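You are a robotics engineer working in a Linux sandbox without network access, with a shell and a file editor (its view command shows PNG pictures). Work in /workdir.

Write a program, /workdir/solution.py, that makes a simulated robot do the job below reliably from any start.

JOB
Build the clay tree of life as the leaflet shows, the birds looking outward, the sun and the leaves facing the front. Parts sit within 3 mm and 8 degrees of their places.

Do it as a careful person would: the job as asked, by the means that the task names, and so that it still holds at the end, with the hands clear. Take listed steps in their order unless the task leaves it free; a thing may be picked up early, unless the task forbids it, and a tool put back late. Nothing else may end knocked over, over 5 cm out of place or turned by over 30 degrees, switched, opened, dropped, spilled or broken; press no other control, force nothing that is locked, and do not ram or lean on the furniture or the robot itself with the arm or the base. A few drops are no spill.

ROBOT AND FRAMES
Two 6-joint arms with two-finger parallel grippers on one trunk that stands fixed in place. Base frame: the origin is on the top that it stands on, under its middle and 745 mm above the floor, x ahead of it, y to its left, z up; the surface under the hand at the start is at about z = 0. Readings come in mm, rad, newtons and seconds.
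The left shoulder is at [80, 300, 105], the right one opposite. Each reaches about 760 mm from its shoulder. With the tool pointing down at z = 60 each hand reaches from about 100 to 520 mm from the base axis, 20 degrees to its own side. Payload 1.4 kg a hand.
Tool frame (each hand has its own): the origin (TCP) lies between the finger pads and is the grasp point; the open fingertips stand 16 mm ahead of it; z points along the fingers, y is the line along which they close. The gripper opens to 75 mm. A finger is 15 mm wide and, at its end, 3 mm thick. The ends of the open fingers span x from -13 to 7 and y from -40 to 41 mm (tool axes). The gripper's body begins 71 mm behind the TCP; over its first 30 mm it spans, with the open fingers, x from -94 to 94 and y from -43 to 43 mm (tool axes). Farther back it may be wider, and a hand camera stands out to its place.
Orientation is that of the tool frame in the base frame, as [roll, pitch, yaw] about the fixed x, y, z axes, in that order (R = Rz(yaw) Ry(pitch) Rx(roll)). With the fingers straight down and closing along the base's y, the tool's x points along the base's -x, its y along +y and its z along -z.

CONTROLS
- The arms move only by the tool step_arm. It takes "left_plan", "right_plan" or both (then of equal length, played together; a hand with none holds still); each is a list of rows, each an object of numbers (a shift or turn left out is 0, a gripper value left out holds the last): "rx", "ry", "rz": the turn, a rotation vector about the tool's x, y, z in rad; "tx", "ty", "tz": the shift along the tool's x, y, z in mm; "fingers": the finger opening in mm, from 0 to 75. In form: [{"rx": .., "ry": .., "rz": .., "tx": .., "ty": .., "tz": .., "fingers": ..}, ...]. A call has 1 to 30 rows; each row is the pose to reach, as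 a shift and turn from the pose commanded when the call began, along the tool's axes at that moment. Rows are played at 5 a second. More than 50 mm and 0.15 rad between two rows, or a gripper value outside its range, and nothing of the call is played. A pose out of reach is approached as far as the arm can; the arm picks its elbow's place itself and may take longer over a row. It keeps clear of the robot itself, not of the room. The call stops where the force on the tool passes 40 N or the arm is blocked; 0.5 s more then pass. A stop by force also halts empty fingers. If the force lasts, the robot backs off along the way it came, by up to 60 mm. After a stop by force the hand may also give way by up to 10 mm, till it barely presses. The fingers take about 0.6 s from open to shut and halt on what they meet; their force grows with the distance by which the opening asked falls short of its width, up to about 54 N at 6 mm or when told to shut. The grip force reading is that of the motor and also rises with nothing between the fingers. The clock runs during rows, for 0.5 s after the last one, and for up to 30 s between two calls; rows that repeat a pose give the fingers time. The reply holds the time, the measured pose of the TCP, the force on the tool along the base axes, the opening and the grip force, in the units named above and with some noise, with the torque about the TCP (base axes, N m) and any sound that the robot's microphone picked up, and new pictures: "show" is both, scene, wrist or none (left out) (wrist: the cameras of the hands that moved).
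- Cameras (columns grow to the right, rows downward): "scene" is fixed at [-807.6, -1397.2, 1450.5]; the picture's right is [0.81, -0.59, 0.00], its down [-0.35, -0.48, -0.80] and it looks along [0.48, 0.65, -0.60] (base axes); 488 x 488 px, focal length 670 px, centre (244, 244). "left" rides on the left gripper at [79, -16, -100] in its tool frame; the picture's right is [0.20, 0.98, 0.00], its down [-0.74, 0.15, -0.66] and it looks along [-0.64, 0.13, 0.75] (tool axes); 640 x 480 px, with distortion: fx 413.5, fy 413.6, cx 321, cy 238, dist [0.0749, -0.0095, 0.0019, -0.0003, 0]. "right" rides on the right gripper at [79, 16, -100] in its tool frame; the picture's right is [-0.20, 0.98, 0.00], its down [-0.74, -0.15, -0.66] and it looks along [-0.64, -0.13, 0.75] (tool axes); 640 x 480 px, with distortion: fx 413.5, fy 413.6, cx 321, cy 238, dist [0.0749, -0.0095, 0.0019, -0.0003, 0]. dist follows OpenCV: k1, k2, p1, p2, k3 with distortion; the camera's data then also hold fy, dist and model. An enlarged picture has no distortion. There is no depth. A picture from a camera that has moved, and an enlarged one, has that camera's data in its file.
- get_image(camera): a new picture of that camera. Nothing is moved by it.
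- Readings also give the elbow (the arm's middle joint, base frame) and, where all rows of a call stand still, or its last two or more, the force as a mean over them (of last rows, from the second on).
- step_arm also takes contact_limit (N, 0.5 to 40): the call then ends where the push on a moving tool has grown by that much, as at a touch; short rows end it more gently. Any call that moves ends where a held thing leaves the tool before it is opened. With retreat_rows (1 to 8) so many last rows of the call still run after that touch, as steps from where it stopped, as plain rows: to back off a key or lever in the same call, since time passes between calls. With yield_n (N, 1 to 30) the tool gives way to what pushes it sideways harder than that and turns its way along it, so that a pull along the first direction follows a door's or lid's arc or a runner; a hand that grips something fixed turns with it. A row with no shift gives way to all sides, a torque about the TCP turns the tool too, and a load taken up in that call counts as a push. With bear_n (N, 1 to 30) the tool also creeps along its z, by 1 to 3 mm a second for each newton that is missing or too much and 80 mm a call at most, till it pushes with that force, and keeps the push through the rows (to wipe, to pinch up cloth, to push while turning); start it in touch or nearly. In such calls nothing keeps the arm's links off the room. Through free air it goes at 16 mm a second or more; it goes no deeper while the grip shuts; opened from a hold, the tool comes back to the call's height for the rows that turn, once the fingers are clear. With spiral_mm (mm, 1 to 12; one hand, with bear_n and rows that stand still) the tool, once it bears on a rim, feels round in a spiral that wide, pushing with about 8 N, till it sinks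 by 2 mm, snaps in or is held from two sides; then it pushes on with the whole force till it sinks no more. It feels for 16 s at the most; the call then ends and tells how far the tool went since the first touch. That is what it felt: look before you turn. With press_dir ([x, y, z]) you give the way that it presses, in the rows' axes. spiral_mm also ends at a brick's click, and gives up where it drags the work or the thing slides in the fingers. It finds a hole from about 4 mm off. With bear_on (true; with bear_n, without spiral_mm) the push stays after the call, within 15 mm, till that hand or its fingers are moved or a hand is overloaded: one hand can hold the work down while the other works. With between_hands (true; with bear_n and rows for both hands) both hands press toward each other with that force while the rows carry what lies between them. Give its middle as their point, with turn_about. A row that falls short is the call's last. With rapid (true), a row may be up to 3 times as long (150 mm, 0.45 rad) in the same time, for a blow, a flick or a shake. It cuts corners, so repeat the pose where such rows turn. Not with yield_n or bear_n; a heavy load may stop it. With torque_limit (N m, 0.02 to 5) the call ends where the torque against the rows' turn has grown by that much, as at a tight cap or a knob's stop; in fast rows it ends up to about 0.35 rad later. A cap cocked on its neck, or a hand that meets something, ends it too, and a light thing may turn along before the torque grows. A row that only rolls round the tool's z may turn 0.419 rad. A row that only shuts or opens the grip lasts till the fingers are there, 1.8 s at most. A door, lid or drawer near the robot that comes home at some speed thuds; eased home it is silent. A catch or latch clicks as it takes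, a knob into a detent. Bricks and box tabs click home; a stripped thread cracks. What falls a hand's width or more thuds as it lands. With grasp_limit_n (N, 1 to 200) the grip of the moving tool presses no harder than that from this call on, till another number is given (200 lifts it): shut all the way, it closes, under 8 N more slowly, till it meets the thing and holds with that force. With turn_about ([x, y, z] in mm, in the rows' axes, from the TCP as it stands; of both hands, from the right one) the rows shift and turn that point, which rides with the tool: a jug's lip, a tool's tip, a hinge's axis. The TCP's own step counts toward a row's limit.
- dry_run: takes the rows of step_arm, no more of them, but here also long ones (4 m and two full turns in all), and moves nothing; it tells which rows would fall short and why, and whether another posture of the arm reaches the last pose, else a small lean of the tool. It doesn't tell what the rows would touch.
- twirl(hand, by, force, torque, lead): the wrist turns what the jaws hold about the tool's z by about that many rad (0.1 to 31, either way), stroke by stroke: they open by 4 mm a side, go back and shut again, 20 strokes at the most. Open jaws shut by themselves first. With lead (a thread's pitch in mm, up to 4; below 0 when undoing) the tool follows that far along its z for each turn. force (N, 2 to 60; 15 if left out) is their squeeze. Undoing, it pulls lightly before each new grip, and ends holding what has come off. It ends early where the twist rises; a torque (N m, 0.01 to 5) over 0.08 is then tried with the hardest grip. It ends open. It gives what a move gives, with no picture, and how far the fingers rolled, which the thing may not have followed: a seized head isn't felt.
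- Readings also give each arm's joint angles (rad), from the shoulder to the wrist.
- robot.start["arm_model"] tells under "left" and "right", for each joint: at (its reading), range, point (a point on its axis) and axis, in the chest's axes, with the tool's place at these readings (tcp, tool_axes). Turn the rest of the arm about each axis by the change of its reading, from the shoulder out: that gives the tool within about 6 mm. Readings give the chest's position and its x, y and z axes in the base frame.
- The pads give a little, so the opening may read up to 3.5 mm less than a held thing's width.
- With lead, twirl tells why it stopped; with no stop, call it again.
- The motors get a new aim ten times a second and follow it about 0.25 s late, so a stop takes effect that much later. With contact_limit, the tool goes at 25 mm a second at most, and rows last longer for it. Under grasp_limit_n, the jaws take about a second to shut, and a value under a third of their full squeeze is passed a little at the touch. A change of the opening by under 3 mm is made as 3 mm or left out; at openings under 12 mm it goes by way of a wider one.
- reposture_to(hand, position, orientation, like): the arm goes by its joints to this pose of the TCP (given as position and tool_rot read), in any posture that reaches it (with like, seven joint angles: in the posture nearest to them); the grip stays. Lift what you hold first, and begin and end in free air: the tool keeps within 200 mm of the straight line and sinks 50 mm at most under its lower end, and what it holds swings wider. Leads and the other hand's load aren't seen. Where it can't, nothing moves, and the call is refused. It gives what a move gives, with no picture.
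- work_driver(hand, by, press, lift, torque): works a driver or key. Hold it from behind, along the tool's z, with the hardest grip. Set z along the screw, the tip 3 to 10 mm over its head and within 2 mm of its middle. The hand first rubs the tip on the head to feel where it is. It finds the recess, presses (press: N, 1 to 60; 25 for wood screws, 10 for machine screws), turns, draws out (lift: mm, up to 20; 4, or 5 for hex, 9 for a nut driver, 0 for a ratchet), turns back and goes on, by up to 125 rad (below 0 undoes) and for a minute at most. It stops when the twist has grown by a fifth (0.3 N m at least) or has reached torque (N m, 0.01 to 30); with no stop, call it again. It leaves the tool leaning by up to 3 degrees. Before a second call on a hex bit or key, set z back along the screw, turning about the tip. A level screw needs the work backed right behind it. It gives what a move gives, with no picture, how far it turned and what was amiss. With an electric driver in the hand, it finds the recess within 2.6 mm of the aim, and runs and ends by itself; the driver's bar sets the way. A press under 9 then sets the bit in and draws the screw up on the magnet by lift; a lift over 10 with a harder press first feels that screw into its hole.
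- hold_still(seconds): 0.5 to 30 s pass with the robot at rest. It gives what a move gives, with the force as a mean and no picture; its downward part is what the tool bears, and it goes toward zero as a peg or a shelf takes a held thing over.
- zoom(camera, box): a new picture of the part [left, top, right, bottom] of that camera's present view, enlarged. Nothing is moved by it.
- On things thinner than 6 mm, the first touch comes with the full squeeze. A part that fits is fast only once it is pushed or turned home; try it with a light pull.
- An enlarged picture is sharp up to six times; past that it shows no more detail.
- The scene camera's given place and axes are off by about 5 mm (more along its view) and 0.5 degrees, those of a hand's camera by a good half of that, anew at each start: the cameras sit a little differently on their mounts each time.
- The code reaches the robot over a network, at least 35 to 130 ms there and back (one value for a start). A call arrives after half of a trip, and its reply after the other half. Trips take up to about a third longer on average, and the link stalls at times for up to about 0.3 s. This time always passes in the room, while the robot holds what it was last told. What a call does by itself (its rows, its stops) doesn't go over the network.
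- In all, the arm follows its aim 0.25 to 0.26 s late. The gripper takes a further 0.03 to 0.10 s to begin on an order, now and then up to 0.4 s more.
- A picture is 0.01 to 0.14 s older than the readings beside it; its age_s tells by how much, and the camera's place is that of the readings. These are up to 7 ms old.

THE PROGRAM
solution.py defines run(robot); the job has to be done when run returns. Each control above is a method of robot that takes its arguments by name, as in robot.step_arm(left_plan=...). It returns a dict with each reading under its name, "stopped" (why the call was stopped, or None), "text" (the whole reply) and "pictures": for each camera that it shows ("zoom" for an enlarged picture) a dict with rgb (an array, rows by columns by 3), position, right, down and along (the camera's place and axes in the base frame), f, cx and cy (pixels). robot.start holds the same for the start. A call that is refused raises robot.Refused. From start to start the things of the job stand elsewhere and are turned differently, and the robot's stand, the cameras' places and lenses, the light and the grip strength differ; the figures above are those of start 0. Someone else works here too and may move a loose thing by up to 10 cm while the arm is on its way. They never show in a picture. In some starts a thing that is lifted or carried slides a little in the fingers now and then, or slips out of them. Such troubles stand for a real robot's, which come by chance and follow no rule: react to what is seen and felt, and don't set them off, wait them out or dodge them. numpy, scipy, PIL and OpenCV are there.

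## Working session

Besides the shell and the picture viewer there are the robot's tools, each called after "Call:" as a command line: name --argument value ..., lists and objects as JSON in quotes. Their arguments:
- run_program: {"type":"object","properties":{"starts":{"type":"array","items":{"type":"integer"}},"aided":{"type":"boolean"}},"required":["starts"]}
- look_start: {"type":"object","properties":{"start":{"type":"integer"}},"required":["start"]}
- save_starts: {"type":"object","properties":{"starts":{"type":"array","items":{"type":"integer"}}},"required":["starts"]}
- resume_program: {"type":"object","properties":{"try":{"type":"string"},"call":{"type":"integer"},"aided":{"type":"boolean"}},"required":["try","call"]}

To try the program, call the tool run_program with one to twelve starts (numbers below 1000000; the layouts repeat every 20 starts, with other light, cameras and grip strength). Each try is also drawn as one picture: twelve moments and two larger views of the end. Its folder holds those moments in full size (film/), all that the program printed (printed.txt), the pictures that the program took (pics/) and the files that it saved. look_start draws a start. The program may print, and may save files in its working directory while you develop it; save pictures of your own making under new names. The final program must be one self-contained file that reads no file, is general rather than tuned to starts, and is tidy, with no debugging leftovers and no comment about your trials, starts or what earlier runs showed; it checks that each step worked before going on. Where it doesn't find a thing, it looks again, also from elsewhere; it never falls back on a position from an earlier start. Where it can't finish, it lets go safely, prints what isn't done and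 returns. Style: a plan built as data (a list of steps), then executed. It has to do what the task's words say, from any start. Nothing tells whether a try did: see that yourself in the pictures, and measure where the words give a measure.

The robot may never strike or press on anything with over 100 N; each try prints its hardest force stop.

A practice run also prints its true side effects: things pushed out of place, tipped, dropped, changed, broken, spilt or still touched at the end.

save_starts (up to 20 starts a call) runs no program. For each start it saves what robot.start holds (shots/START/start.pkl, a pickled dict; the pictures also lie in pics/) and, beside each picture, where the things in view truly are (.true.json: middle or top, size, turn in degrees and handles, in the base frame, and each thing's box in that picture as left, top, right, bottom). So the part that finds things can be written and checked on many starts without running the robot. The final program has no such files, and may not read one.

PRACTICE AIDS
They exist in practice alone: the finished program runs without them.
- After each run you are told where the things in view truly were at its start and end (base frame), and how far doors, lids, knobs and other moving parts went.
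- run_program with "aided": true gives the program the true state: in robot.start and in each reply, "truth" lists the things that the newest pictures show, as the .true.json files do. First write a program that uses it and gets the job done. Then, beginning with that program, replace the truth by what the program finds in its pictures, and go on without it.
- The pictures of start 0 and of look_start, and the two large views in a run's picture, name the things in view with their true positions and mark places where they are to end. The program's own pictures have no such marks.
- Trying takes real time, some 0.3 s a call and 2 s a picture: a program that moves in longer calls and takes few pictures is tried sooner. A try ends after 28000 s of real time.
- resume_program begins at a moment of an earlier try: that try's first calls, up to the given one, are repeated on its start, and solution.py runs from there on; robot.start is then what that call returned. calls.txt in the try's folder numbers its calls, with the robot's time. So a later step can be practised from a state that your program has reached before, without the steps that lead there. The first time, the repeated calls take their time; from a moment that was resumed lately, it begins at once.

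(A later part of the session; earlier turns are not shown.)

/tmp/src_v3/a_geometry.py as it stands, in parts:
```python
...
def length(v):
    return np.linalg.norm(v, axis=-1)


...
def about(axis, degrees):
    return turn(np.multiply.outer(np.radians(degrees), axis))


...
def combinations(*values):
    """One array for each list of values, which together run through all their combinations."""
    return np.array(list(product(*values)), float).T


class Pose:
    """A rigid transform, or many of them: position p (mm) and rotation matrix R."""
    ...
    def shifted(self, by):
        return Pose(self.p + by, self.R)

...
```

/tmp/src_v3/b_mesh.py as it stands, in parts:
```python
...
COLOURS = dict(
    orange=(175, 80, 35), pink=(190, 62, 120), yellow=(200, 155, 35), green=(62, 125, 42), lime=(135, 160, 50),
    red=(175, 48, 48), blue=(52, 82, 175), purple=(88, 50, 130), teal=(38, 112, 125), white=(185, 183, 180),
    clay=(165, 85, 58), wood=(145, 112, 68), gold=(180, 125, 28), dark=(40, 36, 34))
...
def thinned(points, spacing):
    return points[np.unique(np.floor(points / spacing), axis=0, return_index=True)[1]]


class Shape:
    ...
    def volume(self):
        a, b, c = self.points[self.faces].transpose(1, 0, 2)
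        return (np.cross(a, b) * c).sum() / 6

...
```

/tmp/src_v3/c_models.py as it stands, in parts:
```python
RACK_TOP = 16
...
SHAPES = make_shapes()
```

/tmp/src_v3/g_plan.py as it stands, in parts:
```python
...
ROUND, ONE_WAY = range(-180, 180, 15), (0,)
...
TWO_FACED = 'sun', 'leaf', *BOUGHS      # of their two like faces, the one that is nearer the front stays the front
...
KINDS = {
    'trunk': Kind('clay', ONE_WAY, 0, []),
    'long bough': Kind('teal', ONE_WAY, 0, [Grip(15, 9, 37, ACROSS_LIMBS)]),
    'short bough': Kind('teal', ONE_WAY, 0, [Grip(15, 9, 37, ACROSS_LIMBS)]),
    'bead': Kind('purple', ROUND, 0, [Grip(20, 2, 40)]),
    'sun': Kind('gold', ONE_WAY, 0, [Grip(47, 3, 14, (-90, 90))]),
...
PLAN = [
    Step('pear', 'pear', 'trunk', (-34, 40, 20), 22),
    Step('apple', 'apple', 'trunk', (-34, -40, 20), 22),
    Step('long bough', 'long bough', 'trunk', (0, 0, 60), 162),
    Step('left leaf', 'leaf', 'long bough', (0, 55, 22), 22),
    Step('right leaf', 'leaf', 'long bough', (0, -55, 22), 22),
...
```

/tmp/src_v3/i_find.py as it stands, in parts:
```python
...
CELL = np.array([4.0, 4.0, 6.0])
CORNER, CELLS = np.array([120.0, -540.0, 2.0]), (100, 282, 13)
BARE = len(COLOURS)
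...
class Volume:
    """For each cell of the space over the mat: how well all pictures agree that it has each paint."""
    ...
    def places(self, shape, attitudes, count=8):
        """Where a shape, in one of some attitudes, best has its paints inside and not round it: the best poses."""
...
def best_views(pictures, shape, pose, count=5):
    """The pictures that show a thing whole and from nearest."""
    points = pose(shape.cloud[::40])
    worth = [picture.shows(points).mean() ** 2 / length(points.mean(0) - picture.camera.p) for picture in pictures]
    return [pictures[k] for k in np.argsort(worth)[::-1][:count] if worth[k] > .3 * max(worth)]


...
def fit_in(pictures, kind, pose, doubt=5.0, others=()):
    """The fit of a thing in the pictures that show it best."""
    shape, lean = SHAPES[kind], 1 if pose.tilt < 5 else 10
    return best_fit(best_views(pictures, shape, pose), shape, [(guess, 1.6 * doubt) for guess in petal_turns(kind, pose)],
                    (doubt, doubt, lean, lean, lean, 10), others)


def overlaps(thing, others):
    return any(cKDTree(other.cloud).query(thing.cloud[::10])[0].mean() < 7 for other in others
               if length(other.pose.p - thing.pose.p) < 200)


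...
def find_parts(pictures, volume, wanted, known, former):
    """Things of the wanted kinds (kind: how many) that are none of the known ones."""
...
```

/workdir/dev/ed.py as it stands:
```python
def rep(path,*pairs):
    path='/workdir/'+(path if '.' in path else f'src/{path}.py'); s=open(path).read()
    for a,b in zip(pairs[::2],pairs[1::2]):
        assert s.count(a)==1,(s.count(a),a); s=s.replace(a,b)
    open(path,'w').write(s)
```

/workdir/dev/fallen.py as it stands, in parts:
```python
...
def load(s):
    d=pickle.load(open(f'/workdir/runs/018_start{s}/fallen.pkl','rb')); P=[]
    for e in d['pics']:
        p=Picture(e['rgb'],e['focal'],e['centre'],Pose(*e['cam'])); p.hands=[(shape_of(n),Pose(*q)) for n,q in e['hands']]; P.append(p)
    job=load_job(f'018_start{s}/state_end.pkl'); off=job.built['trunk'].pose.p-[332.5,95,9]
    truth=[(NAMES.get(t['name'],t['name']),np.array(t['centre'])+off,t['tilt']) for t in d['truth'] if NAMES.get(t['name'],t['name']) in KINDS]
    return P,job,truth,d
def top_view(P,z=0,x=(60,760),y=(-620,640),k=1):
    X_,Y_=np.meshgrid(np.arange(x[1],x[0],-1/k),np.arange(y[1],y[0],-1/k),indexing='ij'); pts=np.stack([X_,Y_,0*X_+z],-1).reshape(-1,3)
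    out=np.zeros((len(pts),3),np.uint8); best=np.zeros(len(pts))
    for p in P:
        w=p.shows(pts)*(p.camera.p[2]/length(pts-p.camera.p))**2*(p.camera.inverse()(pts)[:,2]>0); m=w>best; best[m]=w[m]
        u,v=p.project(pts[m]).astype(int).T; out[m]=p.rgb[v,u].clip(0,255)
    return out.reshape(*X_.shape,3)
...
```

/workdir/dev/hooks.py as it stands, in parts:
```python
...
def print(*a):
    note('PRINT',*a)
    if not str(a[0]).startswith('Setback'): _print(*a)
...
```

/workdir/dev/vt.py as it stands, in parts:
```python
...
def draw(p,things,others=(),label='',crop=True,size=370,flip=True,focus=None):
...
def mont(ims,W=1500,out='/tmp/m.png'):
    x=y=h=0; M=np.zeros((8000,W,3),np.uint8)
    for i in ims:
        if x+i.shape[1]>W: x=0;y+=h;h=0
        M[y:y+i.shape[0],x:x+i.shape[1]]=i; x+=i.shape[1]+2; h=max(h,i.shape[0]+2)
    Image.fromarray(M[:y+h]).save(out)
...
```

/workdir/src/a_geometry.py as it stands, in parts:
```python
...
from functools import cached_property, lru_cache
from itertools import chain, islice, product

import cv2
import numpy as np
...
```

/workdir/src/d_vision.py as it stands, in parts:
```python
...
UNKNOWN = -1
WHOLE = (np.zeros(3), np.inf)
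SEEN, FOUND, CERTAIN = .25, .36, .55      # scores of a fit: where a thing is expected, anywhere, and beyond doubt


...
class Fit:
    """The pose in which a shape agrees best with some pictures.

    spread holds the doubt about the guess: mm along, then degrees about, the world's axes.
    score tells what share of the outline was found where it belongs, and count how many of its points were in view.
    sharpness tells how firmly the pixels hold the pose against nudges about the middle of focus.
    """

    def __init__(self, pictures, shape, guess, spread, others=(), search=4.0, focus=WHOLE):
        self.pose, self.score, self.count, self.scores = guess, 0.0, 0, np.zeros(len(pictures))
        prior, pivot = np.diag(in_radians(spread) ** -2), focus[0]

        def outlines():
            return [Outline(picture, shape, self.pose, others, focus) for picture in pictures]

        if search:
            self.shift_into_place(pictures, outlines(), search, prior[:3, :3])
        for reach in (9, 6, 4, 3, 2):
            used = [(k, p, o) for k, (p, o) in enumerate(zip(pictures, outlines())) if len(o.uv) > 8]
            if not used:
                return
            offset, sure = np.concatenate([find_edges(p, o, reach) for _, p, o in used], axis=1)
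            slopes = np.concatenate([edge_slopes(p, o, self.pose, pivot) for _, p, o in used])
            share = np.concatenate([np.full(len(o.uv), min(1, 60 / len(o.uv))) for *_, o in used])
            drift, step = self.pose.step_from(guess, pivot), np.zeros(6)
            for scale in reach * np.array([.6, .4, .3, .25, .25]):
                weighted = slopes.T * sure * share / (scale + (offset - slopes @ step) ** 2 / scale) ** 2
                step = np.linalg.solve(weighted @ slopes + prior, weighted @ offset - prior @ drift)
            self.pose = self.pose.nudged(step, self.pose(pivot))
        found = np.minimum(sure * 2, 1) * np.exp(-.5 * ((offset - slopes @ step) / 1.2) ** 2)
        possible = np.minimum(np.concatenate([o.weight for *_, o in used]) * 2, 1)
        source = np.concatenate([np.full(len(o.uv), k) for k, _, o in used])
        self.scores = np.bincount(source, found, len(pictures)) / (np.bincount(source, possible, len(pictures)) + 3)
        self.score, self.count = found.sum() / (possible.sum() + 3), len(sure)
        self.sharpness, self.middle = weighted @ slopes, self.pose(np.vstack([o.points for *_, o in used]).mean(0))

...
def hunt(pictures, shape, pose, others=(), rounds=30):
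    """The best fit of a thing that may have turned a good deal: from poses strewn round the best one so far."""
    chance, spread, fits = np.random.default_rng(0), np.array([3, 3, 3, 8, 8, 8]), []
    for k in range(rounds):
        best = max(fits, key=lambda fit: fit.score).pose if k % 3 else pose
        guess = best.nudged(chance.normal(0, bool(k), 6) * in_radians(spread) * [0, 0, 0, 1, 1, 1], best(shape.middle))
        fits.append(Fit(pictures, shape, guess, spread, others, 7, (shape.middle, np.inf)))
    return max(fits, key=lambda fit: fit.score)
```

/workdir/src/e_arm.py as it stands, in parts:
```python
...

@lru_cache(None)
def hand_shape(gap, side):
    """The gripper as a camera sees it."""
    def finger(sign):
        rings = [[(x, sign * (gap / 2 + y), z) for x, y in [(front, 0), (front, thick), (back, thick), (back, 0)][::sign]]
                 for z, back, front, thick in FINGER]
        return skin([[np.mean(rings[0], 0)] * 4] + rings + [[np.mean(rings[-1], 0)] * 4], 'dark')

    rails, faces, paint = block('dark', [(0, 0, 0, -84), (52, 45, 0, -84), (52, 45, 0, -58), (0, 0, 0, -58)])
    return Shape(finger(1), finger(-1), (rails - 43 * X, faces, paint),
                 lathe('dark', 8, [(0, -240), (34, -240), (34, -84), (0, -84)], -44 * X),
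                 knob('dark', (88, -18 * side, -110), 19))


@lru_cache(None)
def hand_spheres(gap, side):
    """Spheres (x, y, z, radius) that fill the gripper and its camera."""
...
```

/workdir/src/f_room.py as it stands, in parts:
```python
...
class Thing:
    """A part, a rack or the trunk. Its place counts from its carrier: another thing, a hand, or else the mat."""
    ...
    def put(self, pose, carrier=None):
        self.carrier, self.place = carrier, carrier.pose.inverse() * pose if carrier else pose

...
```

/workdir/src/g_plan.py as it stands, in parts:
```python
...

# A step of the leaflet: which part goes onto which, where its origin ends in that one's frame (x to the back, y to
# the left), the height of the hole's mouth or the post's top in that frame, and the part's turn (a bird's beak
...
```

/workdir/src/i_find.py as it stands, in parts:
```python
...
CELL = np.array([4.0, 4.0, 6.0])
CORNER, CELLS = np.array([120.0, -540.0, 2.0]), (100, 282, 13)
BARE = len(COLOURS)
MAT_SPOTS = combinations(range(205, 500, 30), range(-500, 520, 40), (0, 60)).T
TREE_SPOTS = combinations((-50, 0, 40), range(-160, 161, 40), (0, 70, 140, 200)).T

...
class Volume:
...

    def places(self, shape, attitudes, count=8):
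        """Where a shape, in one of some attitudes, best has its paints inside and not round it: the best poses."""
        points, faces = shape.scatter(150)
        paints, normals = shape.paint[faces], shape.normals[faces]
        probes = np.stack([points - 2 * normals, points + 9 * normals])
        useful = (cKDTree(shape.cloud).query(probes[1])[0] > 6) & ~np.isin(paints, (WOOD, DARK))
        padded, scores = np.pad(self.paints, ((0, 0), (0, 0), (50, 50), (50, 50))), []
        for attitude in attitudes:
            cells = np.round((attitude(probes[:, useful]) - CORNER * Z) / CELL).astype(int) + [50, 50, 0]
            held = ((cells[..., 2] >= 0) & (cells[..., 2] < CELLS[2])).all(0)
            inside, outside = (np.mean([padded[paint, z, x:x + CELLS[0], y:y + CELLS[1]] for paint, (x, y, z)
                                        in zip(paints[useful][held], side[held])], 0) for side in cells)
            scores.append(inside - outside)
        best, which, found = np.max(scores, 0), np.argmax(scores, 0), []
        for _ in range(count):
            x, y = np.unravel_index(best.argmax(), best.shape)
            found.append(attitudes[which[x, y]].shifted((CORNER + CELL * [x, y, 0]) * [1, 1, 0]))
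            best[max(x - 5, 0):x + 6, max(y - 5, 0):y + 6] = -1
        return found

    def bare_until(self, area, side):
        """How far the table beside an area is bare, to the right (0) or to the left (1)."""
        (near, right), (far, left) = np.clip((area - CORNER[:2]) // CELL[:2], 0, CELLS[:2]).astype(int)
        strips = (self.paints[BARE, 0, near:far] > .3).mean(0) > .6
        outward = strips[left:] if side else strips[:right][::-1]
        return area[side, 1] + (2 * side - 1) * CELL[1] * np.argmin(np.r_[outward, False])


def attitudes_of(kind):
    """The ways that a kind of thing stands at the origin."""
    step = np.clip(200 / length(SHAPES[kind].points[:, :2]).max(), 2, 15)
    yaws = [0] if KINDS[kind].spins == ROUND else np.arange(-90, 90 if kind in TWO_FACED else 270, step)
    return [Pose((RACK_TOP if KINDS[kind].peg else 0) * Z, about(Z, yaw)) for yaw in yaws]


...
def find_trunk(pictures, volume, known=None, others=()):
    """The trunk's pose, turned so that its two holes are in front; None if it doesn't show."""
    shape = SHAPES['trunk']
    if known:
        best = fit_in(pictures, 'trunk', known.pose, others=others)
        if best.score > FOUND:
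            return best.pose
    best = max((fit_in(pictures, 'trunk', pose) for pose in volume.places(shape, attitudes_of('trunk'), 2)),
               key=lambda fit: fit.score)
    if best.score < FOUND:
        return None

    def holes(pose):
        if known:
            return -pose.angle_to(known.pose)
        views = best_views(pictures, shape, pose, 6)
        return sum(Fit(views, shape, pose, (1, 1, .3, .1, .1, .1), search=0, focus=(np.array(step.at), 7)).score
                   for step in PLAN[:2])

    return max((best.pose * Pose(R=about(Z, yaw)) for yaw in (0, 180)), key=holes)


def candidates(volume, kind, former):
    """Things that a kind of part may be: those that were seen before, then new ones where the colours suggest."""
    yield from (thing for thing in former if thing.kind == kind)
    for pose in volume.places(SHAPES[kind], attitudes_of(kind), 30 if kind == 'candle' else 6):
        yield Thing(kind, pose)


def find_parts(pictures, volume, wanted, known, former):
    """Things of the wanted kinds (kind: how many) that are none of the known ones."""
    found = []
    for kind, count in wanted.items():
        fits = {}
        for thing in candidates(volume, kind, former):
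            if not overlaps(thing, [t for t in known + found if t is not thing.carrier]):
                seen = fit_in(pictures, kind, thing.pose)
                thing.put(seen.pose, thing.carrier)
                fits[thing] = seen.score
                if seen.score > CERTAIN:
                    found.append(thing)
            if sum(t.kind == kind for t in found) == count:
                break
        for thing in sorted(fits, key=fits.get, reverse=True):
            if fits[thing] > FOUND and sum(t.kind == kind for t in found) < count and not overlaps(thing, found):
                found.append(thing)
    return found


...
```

View /tmp/m.png

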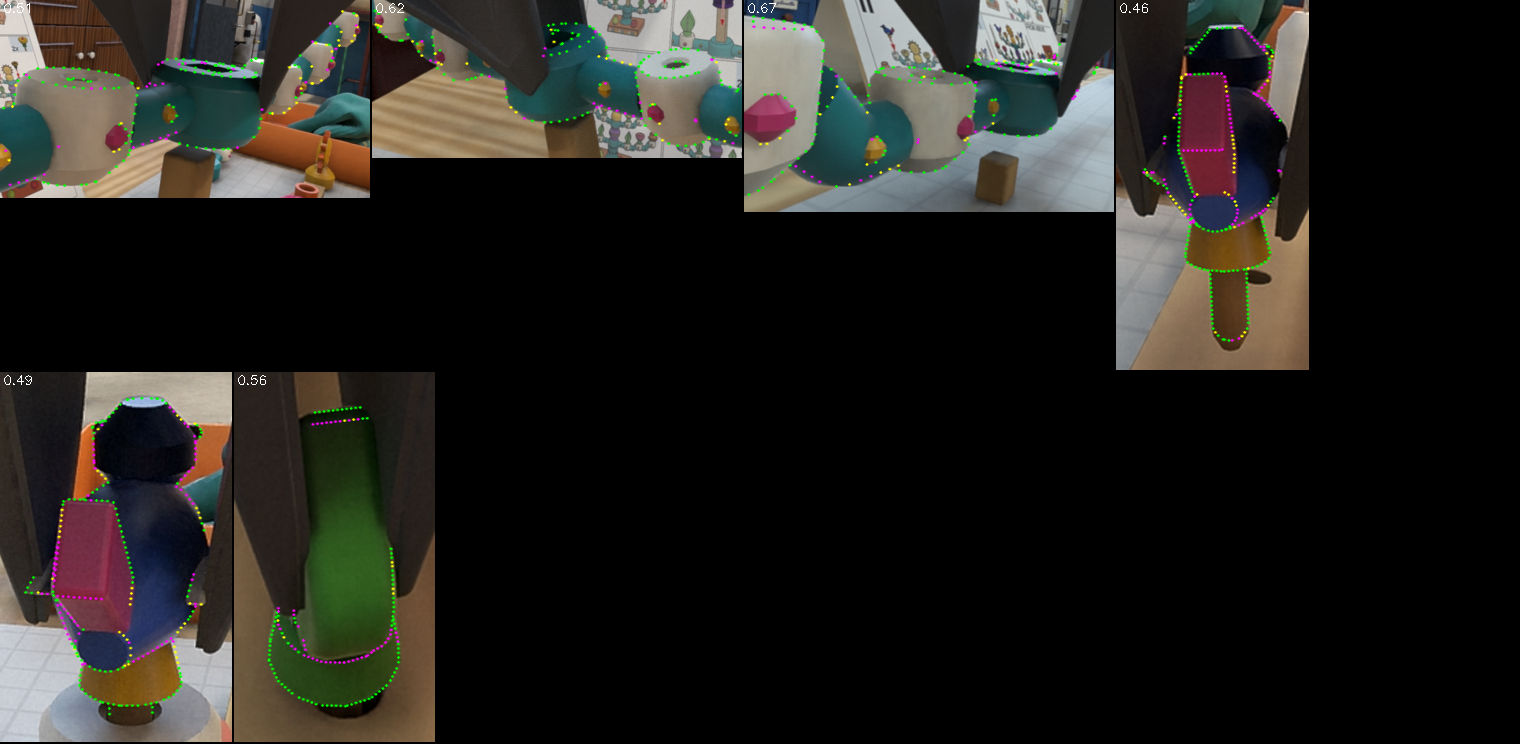

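```bash
cd /workdir/dev; cat > /tmp/e.py <<'EOF'
from ed import rep
rep('d_vision',
"""    sharpness tells how firmly the pixels hold the pose against nudges about the middle of focus.
""","""    sharpness tells how firmly the pixels hold the pose against nudges about pivot, the middle of focus.
""",
"""        self.pose, self.score, self.count, self.scores = guess, 0.0, 0, np.zeros(len(pictures))
""","""        self.pose, self.pivot, self.score, self.count, self.scores = guess, focus[0], 0.0, 0, np.zeros(len(pictures))
""")
rep('g_plan',
"""# A step of the leaflet:""","""

@lru_cache(None)
def rests_of(kind):
    \"\"\"The ways that a part can rest on the mat with its middle over the origin: upright, then the steadiest first.\"\"\"
    shape = SHAPES[kind]
    tilt, spin = combinations(range(0, 181, 2), (0,) if KINDS[kind].spins == ROUND else range(0, 360, 4))
    turns = about(Y, tilt) @ about(Z, spin)
    heights = ((shape.middle - thinned(shape.points, 1)) @ turns[:, 2].T).max(0)
    order = np.argsort(heights)
    ups = turns[order, 2]
    steady = [k for rank, k in enumerate(order) if tilt[k] > 10 and (ups[:rank] @ ups[rank] < .985).all()]
    return [Pose(heights[k] * Z - turns[k] @ shape.middle, turns[k]) for k in [0] + steady]


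# A step of the leaflet:""")
rep('i_find',
"CORNER, CELLS = np.array([120.0, -540.0, 2.0]), (100, 282, 13)",
"CORNER, CELLS = np.array([100.0, -540.0, -4.0]), (120, 282, 14)",
"""    def places(self, shape, attitudes, count=8):
        \"\"\"Where a shape, in one of some attitudes, best has its paints inside and not round it: the best poses.\"\"\"
""","""    def places(self, shape, attitudes, count):
        \"\"\"The places where a shape best has its paints inside and not round it: for each, the attitudes by merit.\"\"\"
""",
"""        padded, scores = np.pad(self.paints, ((0, 0), (0, 0), (50, 50), (50, 50))), []
        for attitude in attitudes:
""","""        padded = {paint: np.pad(self.paints[paint], ((0, 0), (50, 50), (50, 50))) for paint in set(paints)}
        scores = np.zeros((len(attitudes), *CELLS[:2]), np.float16)
        for score, attitude in zip(scores, attitudes):
""",
"""np.mean([padded[paint, z, x:x""","""np.mean([padded[paint][z, x:x""",
"""            scores.append(inside - outside)
        best, which, found = np.max(scores, 0), np.argmax(scores, 0), []
        for _ in range(count):
            x, y = np.unravel_index(best.argmax(), best.shape)
            found.append(attitudes[which[x, y]].shifted((CORNER + CELL * [x, y, 0]) * [1, 1, 0]))
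            best[max(x - 5, 0):x + 6, max(y - 5, 0):y + 6] = -1
        return found
""","""            score[:] = inside - outside
        best = scores.max(0)
        for _ in range(count):
            x, y = np.unravel_index(best.argmax(), best.shape)
            yield [attitudes[k].shifted((CORNER + CELL * [x, y, 0]) * [1, 1, 0]) for k in np.argsort(-scores[:, x, y])]
            best[max(x - 5, 0):x + 6, max(y - 5, 0):y + 6] = -1
""",
"""        strips = (self.paints[BARE, 0, near:far]""","""        strips = (self.paints[BARE, 1, near:far]""",
"""def attitudes_of(kind):
    \"\"\"The ways that a kind of thing stands at the origin.\"\"\"
    step = np.clip(200 / length(SHAPES[kind].points[:, :2]).max(), 2, 15)
    yaws = [0] if KINDS[kind].spins == ROUND else np.arange(-90, 90 if kind in TWO_FACED else 270, step)
    return [Pose((RACK_TOP if KINDS[kind].peg else 0) * Z, about(Z, yaw)) for yaw in yaws]
""","""def yaws_of(kind):
    return np.arange(-90, 270, np.clip(200 / length(SHAPES[kind].points[:, :2]).max(), 2, 15))


def standing(kind):
    \"\"\"The ways that a kind of thing is set out at the origin.\"\"\"
    yaws = [0] if KINDS[kind].spins == ROUND else [yaw for yaw in yaws_of(kind) if yaw < 90 or kind not in TWO_FACED]
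    return [Pose((RACK_TOP if KINDS[kind].peg else 0) * Z, about(Z, yaw)) for yaw in yaws]


def fallen(kind):
    \"\"\"The ways that a part may lie at the origin: on the mat, on the table beside it, or on a rack or the trunk.\"\"\"
    rests = [rest for rest in rests_of(kind) if kind not in TWO_FACED or rest.R[2, 0] < .1]
    return [Pose(level * Z, about(Z, yaw)) * rest for rest in rests for level in (0, -MAT_THICKNESS, 19)
            for yaw in (yaws_of(kind) if KINDS[kind].spins != ROUND or 0 < rest.tilt < 179 else [0])]
""",
"""    best = max((fit_in(pictures, 'trunk', pose) for pose in volume.places(shape, attitudes_of('trunk'), 2)),
""","""    best = max((fit_in(pictures, 'trunk', poses[0]) for poses in volume.places(shape, standing('trunk'), 3)),
""",
"""def candidates(volume, kind, former):
    \"\"\"Things that a kind of part may be: those that were seen before, then new ones where the colours suggest.\"\"\"
    yield from (thing for thing in former if thing.kind == kind)
    for pose in volume.places(SHAPES[kind], attitudes_of(kind), 30 if kind == 'candle' else 6):
        yield Thing(kind, pose)
""","""def fit_fallen(pictures, kind, poses, others):
    \"\"\"The fit of a part that lies in one of some poses, or leans a little from it.\"\"\"
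    shape = SHAPES[kind]
    views = best_views(pictures, shape, poses[0], 4)
    fits = [hunt(views, shape, pose, others, 1) for pose in poses[:24]]
    fits = [hunt(views, shape, fit.pose, others, 8) if fit.score > .15 else fit for fit in sorted(fits, key=SCORE)[-3:]]
    return max(fits, key=SCORE)


def candidates(pictures, volume, kind, former, known):
    \"\"\"Things that a kind of part may be, with their fits: those seen before, then standing ones, then fallen ones.\"\"\"
    shape, count = SHAPES[kind], 30 if kind == 'candle' else 7
    standing_ones = (Thing(kind, poses[0]) for poses in volume.places(shape, standing(kind), count))
    for thing in chain((thing for thing in former if thing.kind == kind), standing_ones):
        if not overlaps(thing, [t for t in known if t is not thing.carrier]):
            yield thing, fit_in(pictures, kind, thing.pose)
    for poses in volume.places(shape, fallen(kind), count):
        if not overlaps(Thing(kind, poses[0]), known):
            yield Thing(kind, poses[0]), fit_fallen(pictures, kind, poses, [(t.shape, t.pose) for t in known])
""",
"""    found = []
    for kind, count in wanted.items():
        fits = {}
        for thing in candidates(volume, kind, former):
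            if not overlaps(thing, [t for t in known + found if t is not thing.carrier]):
                seen = fit_in(pictures, kind, thing.pose)
                thing.put(seen.pose, thing.carrier)
                fits[thing] = seen.score
                if seen.score > CERTAIN:
                    found.append(thing)
            if sum(t.kind == kind for t in found) == count:
                break
        for thing in sorted(fits, key=fits.get, reverse=True):
            if fits[thing] > FOUND and sum(t.kind == kind for t in found) < count and not overlaps(thing, found):
                found.append(thing)
    return found
""","""    things = list(known)
    for kind, count in wanted.items():
        scores, enough = {}, len(things) + count
        for thing, fit in candidates(pictures, volume, kind, former, things):
            thing.put(fit.pose, thing.carrier)
            scores[thing] = fit.score
            if fit.score > CERTAIN:
                things.append(thing)
            if len(things) == enough:
                break
        for thing in sorted(scores, key=scores.get, reverse=True):
            if scores[thing] > FOUND and len(things) < enough and not overlaps(thing, things):
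                things.append(thing)
    return things[len(known):]
""",
"""BARE = len(COLOURS)
""","""BARE = len(COLOURS)
MAT_THICKNESS = 9
""",
"""standing('trunk'), 3)),
               key=lambda fit: fit.score)""","""standing('trunk'), 3)),
               key=SCORE)""")
rep('d_vision',"key=lambda fit: fit.score).pose","key=SCORE).pose","    return max(fits, key=lambda fit: fit.score)","    return max(fits, key=SCORE)",
"WHOLE = (np.zeros(3), np.inf)\n","WHOLE = (np.zeros(3), np.inf)\nSCORE = attrgetter('score')\n")
rep('a_geometry',"from itertools import chain, islice, product\n","from itertools import chain, islice, product\nfrom operator import attrgetter\n")
EOF
./py /tmp/e.py; cat > t_fallen.py <<'EOF'
from fallen import *
import resource
ims=[]
for s in sys.argv[1:]:
    P,job,truth,d=load(s); t0=time.time(); vol=Volume(P); known=[t for t in job.room.things]
    wanted=Counter(st.kind for st in PLAN)-Counter(t.kind for t in known); print('start',s,dict(wanted),round(time.time()-t0)); out=[]
    for kind,n in wanted.items():
        t0=time.time(); F=find_parts(P,vol,{kind:n},known,[]); known+=F; out+=F
        c=(SHAPES[kind].points.min(0)+SHAPES[kind].points.max(0))/2; T=[x for x in truth if x[0]==kind]
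        if len(F)<n: print('  MISSING',kind,[(x[1].round(),x[2]) for x in T],round(time.time()-t0))
        for f in F:
            v=best_views(P,f.shape,f.pose,4); sc=Fit(v,f.shape,f.pose,(.1,)*6,[(t.shape,t.pose) for t in known if t is not f],0).score
            x=min(T,key=lambda x:length(x[1]-f.pose(c)),default=None)
            print(f'  {kind:14}',f.pose(c).round(),f'tilt {f.pose.tilt:.0f} score {sc:.2f}',*(('err',(f.pose(c)-x[1]).round(),'true tilt',x[2]) if x else ()),f'{time.time()-t0:.0f}s',flush=True)
            ims.append(draw(v[0],[(f.shape,f.pose)],(),f'{s} {kind} {sc:.2f}',size=185))
    pickle.dump([(t.kind,t.pose.p,t.pose.R) for t in out],open(f'/tmp/found_{s}.pkl','wb'))
mont(ims,1520,f'/tmp/f{sys.argv[1]}.png'); print('MB',resource.getrusage(0).ru_maxrss//1024)
EOF
./py -c "
from vt import *
for k in KINDS:
    t=time.time(); print(k,[(round(r.tilt),r.R[2].round(1)[:2].tolist()) for r in rests_of(k)],len(fallen(k)),round(time.time()-t,1))"
(timeout 550 ./py t_fallen.py 7 > /tmp/o1.txt 2>&1 & timeout 550 ./py t_fallen.py 8 > /tmp/o2.txt 2>&1; wait); cat /tmp/o1.txt /tmp/o2.txt
```

```text
trunk [(0, [0.0, 0.0]), (106, [-1.0, 0.0]), (108, [1.0, 0.0]), (112, [-0.0, 0.9]), (112, [-0.0, -0.9])] 2310 0.1
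long bough [(0, [0.0, 0.0]), (100, [1.0, 0.0]), (100, [-1.0, 0.0]), (180, [0.0, 0.0])] 1620 0.1
short bough [(0, [0.0, 0.0]), (102, [-1.0, 0.0]), (102, [1.0, 0.0]), (180, [0.0, 0.0])] 1620 0.1
bead [(0, [0.0, 0.0]), (180, [-0.0, 0.0]), (76, [-1.0, 0.0]), (104, [-1.0, 0.0]), (90, [-1.0, 0.0])] 348 0.0
sun [(0, [0.0, 0.0]), (104, [1.0, 0.1]), (104, [1.0, -0.1]), (104, [-1.0, -0.1]), (104, [-1.0, 0.1])] 477 0.1
bird [(0, [0.0, 0.0]), (94, [-1.0, 0.0]), (90, [1.0, 0.0]), (76, [-0.9, 0.4]), (76, [0.9, 0.4]), (56, [-0.2, -0.8])] 918 0.1
pink flower [(0, [0.0, 0.0]), (180, [-0.0, 0.0]), (66, [-0.9, 0.0])] 102 0.0
yellow flower [(0, [0.0, 0.0]), (180, [-0.0, 0.0]), (66, [-0.9, 0.0])] 102 0.0
holder [(0, [0.0, 0.0]), (180, [-0.0, 0.0]), (56, [-0.8, 0.0]), (110, [-0.9, 0.0])] 192 0.0
pear [(0, [0.0, 0.0]), (90, [-1.0, 0.0]), (116, [-0.9, 0.0])] 147 0.0
apple [(0, [0.0, 0.0]), (90, [-1.0, 0.0]), (64, [-0.9, 0.0]), (130, [-0.8, 0.0]), (154, [-0.4, 0.0])] 291 0.0
leaf [(0, [0.0, 0.0]), (96, [-1.0, 0.0]), (96, [1.0, 0.0]), (78, [0.0, 1.0]), (76, [-0.0, -1.0]), (118, [-0.0, -0.9])] 360 0.0
candle [(0, [0.0, 0.0]), (90, [-1.0, 0.0])] 75 0.0
start 7 {'apple': 1, 'long bough': 1, 'leaf': 1, 'pink flower': 1, 'holder': 1, 'bead': 1, 'short bough': 1, 'sun': 1, 'yellow flower': 1, 'bird': 1, 'candle': 1} 2
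  apple          [ 330. -282.   24.] tilt 0 score 0.79 0s
  long bough     [435. 158.  18.] tilt 101 score 0.78 err [-0. -0.  1.] true tilt 101 52s
  leaf           [377. 292.   6.] tilt 94 score 0.63 err [-1.  0.  0.] true tilt 95 6s
  pink flower    [ 331. -167.   25.] tilt 0 score 0.77 err [0. 0. 1.] true tilt 0 0s
  holder         [246. 290.  20.] tilt 0 score 0.81 err [ 0.  0. -0.] true tilt 0 0s
  bead           [397. 370.  20.] tilt 0 score 0.67 err [0. 0. 0.] true tilt 0 0s
  short bough    [ 369. -131.   23.] tilt 0 score 0.77 err [ 0.  0. -0.] true tilt 0 2s
  sun            [ 367. -330.   38.] tilt 0 score 0.75 err [-0. -0.  0.] true tilt 0 0s
  yellow flower  [269. 380.  22.] tilt 46 score 0.81 err [-1. -0.  1.] true tilt 45 12s
  bird           [335. 258.  11.] tilt 68 score 0.82 err [1. 1. 0.] true tilt 67 11s
  candle         [245. 463.  41.] tilt 0 score 0.70 err [-0.  1.  3.] true tilt 0 0s
MB 385
start 8 {'pear': 1, 'apple': 1, 'long bough': 1, 'leaf': 1, 'pink flower': 1, 'holder': 1, 'bead': 1, 'short bough': 1, 'sun': 1, 'yellow flower': 1, 'bird': 1, 'candle': 1} 2
  pear           [219. 155.   3.] tilt 121 score 0.75 4s
  apple          [356. -98.  17.] tilt 179 score 0.74 5s
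  long bough     [546. 311.  13.] tilt 114 score 0.73 err [-0. -0.  0.] true tilt 115 46s
  leaf           [351. 289.  28.] tilt 1 score 0.67 err [ 0.  0. -0.] true tilt 0 0s
  pink flower    [ 350. -168.   25.] tilt 1 score 0.79 err [ 0. -0.  1.] true tilt 0 0s
  holder         [ 350. -226.   20.] tilt 0 score 0.84 err [-0.  0. -0.] true tilt 0 0s
  bead           [394. 409.  20.] tilt 0 score 0.63 err [-0.  0. -0.] true tilt 0 0s
  short bough    [ 481. -259.   23.] tilt 0 score 0.70 err [ 0.  0. -0.] true tilt 0 2s
  sun            [ 437. -352.   13.] tilt 105 score 0.82 err [ 0. -0.  0.] true tilt 106 15s
  yellow flower  [266. 404.  26.] tilt 0 score 0.77 err [-0.  0.  2.] true tilt 0 0s
  bird           [ 314. -186.   11.] tilt 69 score 0.77 err [1. 1. 1.] true tilt 70 11s
  candle         [238. 304.  -1.] tilt 91 score 0.71 err [ -28. -159.  -39.] true tilt 0 7s
MB 389
```

```bash
cd /workdir/dev; (timeout 570 ./py t_fallen.py 9 11 12 > /tmp/o1.txt 2>&1 & timeout 570 ./py t_fallen.py 13 14 15 > /tmp/o2.txt 2>&1; wait); cat /tmp/o1.txt /tmp/o2.txt | grep -v "tilt [01] score" | cut -c1-120; ./py -c "
from vt import *
mont([np.array(Image.open(f'/tmp/f{s}.png')) for s in (8,9,13)],1520)"
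```

```text
start 9 {'long bough': 1, 'leaf': 1, 'pink flower': 1, 'holder': 1, 'bead': 1, 'short bough': 1, 'sun': 1, 'yellow flowe
  leaf           [331. 229.   6.] tilt 95 score 0.78 err [-0. -1. -0.] true tilt 95 7s
  short bough    [430.  81.  24.] tilt 88 score 0.81 err [ 0. -0.  0.] true tilt 88 39s
  sun            [ 446. -203.   13.] tilt 106 score 0.83 err [0. 0. 0.] true tilt 106 12s
  yellow flower  [304. 378.  11.] tilt 68 score 0.71 err [-0.  2.  1.] true tilt 66 9s
  bird           [ 278. -129.    9.] tilt 79 score 0.78 err [-0. -1. -0.] true tilt 79 12s
  candle         [ 218. -181.   -1.] tilt 90 score 0.74 err [ -28. -663.  -39.] true tilt 0 8s
start 11 {'pear': 1, 'apple': 1, 'long bough': 1, 'leaf': 1, 'pink flower': 1, 'holder': 1, 'bead': 1, 'short bough': 1,
  pear           [399. 277.  12.] tilt 122 score 0.83 4s
  apple          [ 439. -275.   18.] tilt 125 score 0.58 5s
  long bough     [472. 198.  17.] tilt 105 score 0.62 err [-0. -0. -0.] true tilt 106 50s
  leaf           [305. 227.   6.] tilt 95 score 0.82 err [-0. -0.  0.] true tilt 95 7s
  short bough    [ 523. -258.   15.] tilt 121 score 0.71 err [-0.  0.  1.] true tilt 122 38s
  sun            [ 430. -187.   13.] tilt 105 score 0.85 err [1. 0. 0.] true tilt 106 11s
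  yellow flower  [ 289. -111.   11.] tilt 68 score 0.77 err [-0. -2.  1.] true tilt 66 10s
  MISSING bird [(array([364., 267.,   9.]), 77), (array([ 245., -224.,   28.]), 0)] 49
start 12 {'pear': 1, 'apple': 1, 'long bough': 1, 'leaf': 1, 'pink flower': 1, 'holder': 1, 'bead': 1, 'short bough': 1,
  pear           [287. 360.  12.] tilt 123 score 0.82 5s
  apple          [ 435. -256.    9.] tilt 39 score 0.62 4s
  long bough     [527. 318.  14.] tilt 111 score 0.79 err [-0. -0.  1.] true tilt 111 50s
  leaf           [317. 232.   5.] tilt 95 score 0.66 err [-0.  0. -1.] true tilt 95 6s
  pink flower    [290. 326.  11.] tilt 68 score 0.79 err [1. 0. 1.] true tilt 66 12s
  holder         [ 291. -228.   18.] tilt 76 score 0.38 err [-10. -11.  -0.] true tilt 114 24s
  short bough    [390. -83.  23.] tilt 3 score 0.74 err [-0. -0. -1.] true tilt 3 2s
  sun            [ 394. -158.   13.] tilt 105 score 0.86 err [ 0. -0. -0.] true tilt 105 15s
  yellow flower  [325. -72.  10.] tilt 69 score 0.64 err [ 3.  0. -0.] true tilt 66 11s
MB 453
start 13 {'apple': 1, 'long bough': 1, 'leaf': 1, 'holder': 1, 'bead': 1, 'short bough': 1, 'sun': 1, 'bird': 1, 'candle
  apple          [ 398. -271.   17.] tilt 179 score 0.78 5s
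  long bough     [460. 169.  17.] tilt 101 score 0.73 err [-0. -1.  0.] true tilt 101 47s
  bead           [403. 288.  18.] tilt 89 score 0.82 err [-1. -0. -0.] true tilt 90 10s
  short bough    [220.  -9.  16.] tilt 114 score 0.83 err [0. 0. 0.] true tilt 114 38s
  bird           [ 278. -142.    9.] tilt 79 score 0.81 err [-1.  0. -0.] true tilt 78 11s
start 14 {'pear': 1, 'apple': 1, 'long bough': 1, 'leaf': 1, 'pink flower': 1, 'holder': 1, 'bead': 1, 'short bough': 1,
  pear           [324. 242.  13.] tilt 119 score 0.80 err [-1.  1. -1.] true tilt 118 5s
  apple          [ 465. -243.   13.] tilt 91 score 0.80 err [-0. -1. -0.] true tilt 90 4s
  long bough     [454. 280.  19.] tilt 91 score 0.71 err [1. 0. 1.] true tilt 90 58s
  leaf           [361. 188.   6.] tilt 95 score 0.76 err [ 1. -1. -0.] true tilt 95 7s
  bead           [431. 276.  18.] tilt 90 score 0.74 err [ 0.  1. -0.] true tilt 90 9s
  sun            [ 465. -340.   13.] tilt 106 score 0.85 err [-0.  0. -0.] true tilt 106 12s
  bird           [ 252. -101.    9.] tilt 80 score 0.83 err [-1.  0. -0.] true tilt 79 10s
start 15 {'long bough': 1, 'leaf': 1, 'pink flower': 1, 'holder': 1, 'bead': 1, 'short bough': 1, 'sun': 1, 'yellow flow
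  long bough     [538. 324.  11.] tilt 107 score 0.62 err [ 0. -0.  0.] true tilt 107 49s
  pink flower    [ 322. -133.   10.] tilt 67 score 0.72 err [-2.  1.  0.] true tilt 66 10s
  sun            [ 410. -252.   13.] tilt 106 score 0.80 err [0. 0. 0.] true tilt 106 13s
  MISSING bird [(array([306., 320.,  14.]), 115), (array([ 246., -224.,   28.]), 0)] 42
MB 454
```

View /tmp/m.png

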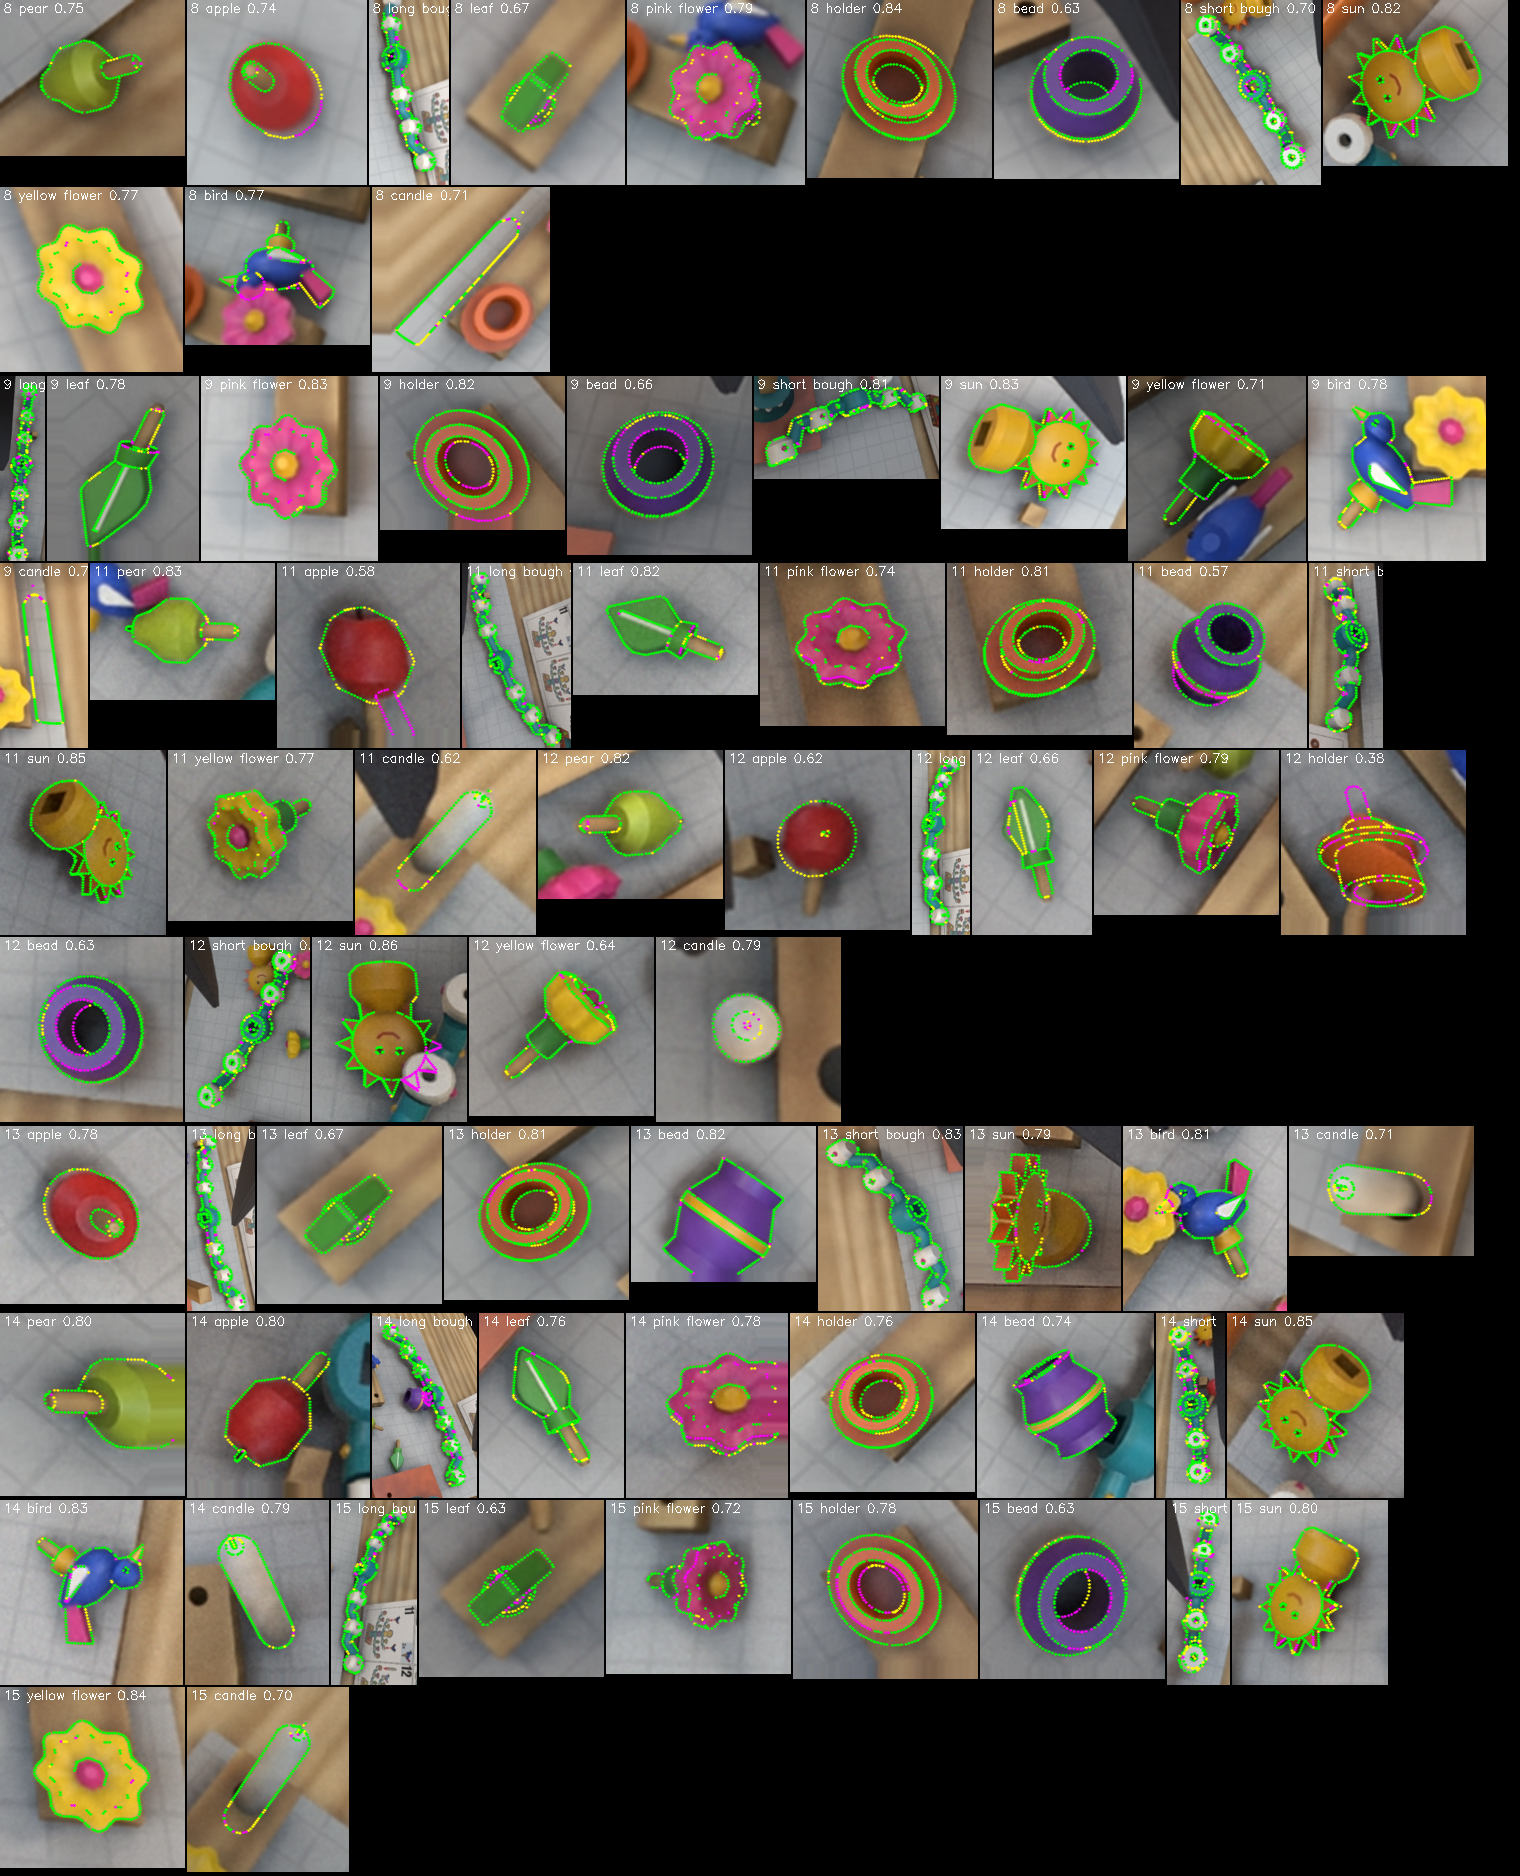

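```bash
cd /workdir/dev; grep DROP ../runs/018_start{8,9}/log.txt | grep candle; ./py -c "
from fallen import *
ims=[]
for s,y in (('8',(-420,-100)),('8',(220,540)),('9',(-420,-100)),('9',(220,540))):
    P,job,truth,d=load(s); ims.append(top_view(P,0,(150,480),y)); print([(t.pose.p.round()) for t in job.room.things if t.kind=='candle'])
mont(ims,1300)"
```

```text
../runs/018_start8/log.txt:[132] DROP candle [315.2 406.3 111.4]
../runs/018_start9/log.txt:[71] DROP candle [272.7 -289.6 109. ]
[array([ 266., -341.,    0.])]
[array([ 266., -341.,    0.])]
[array([246., 482.,   1.])]
[array([246., 482.,   1.])]
```

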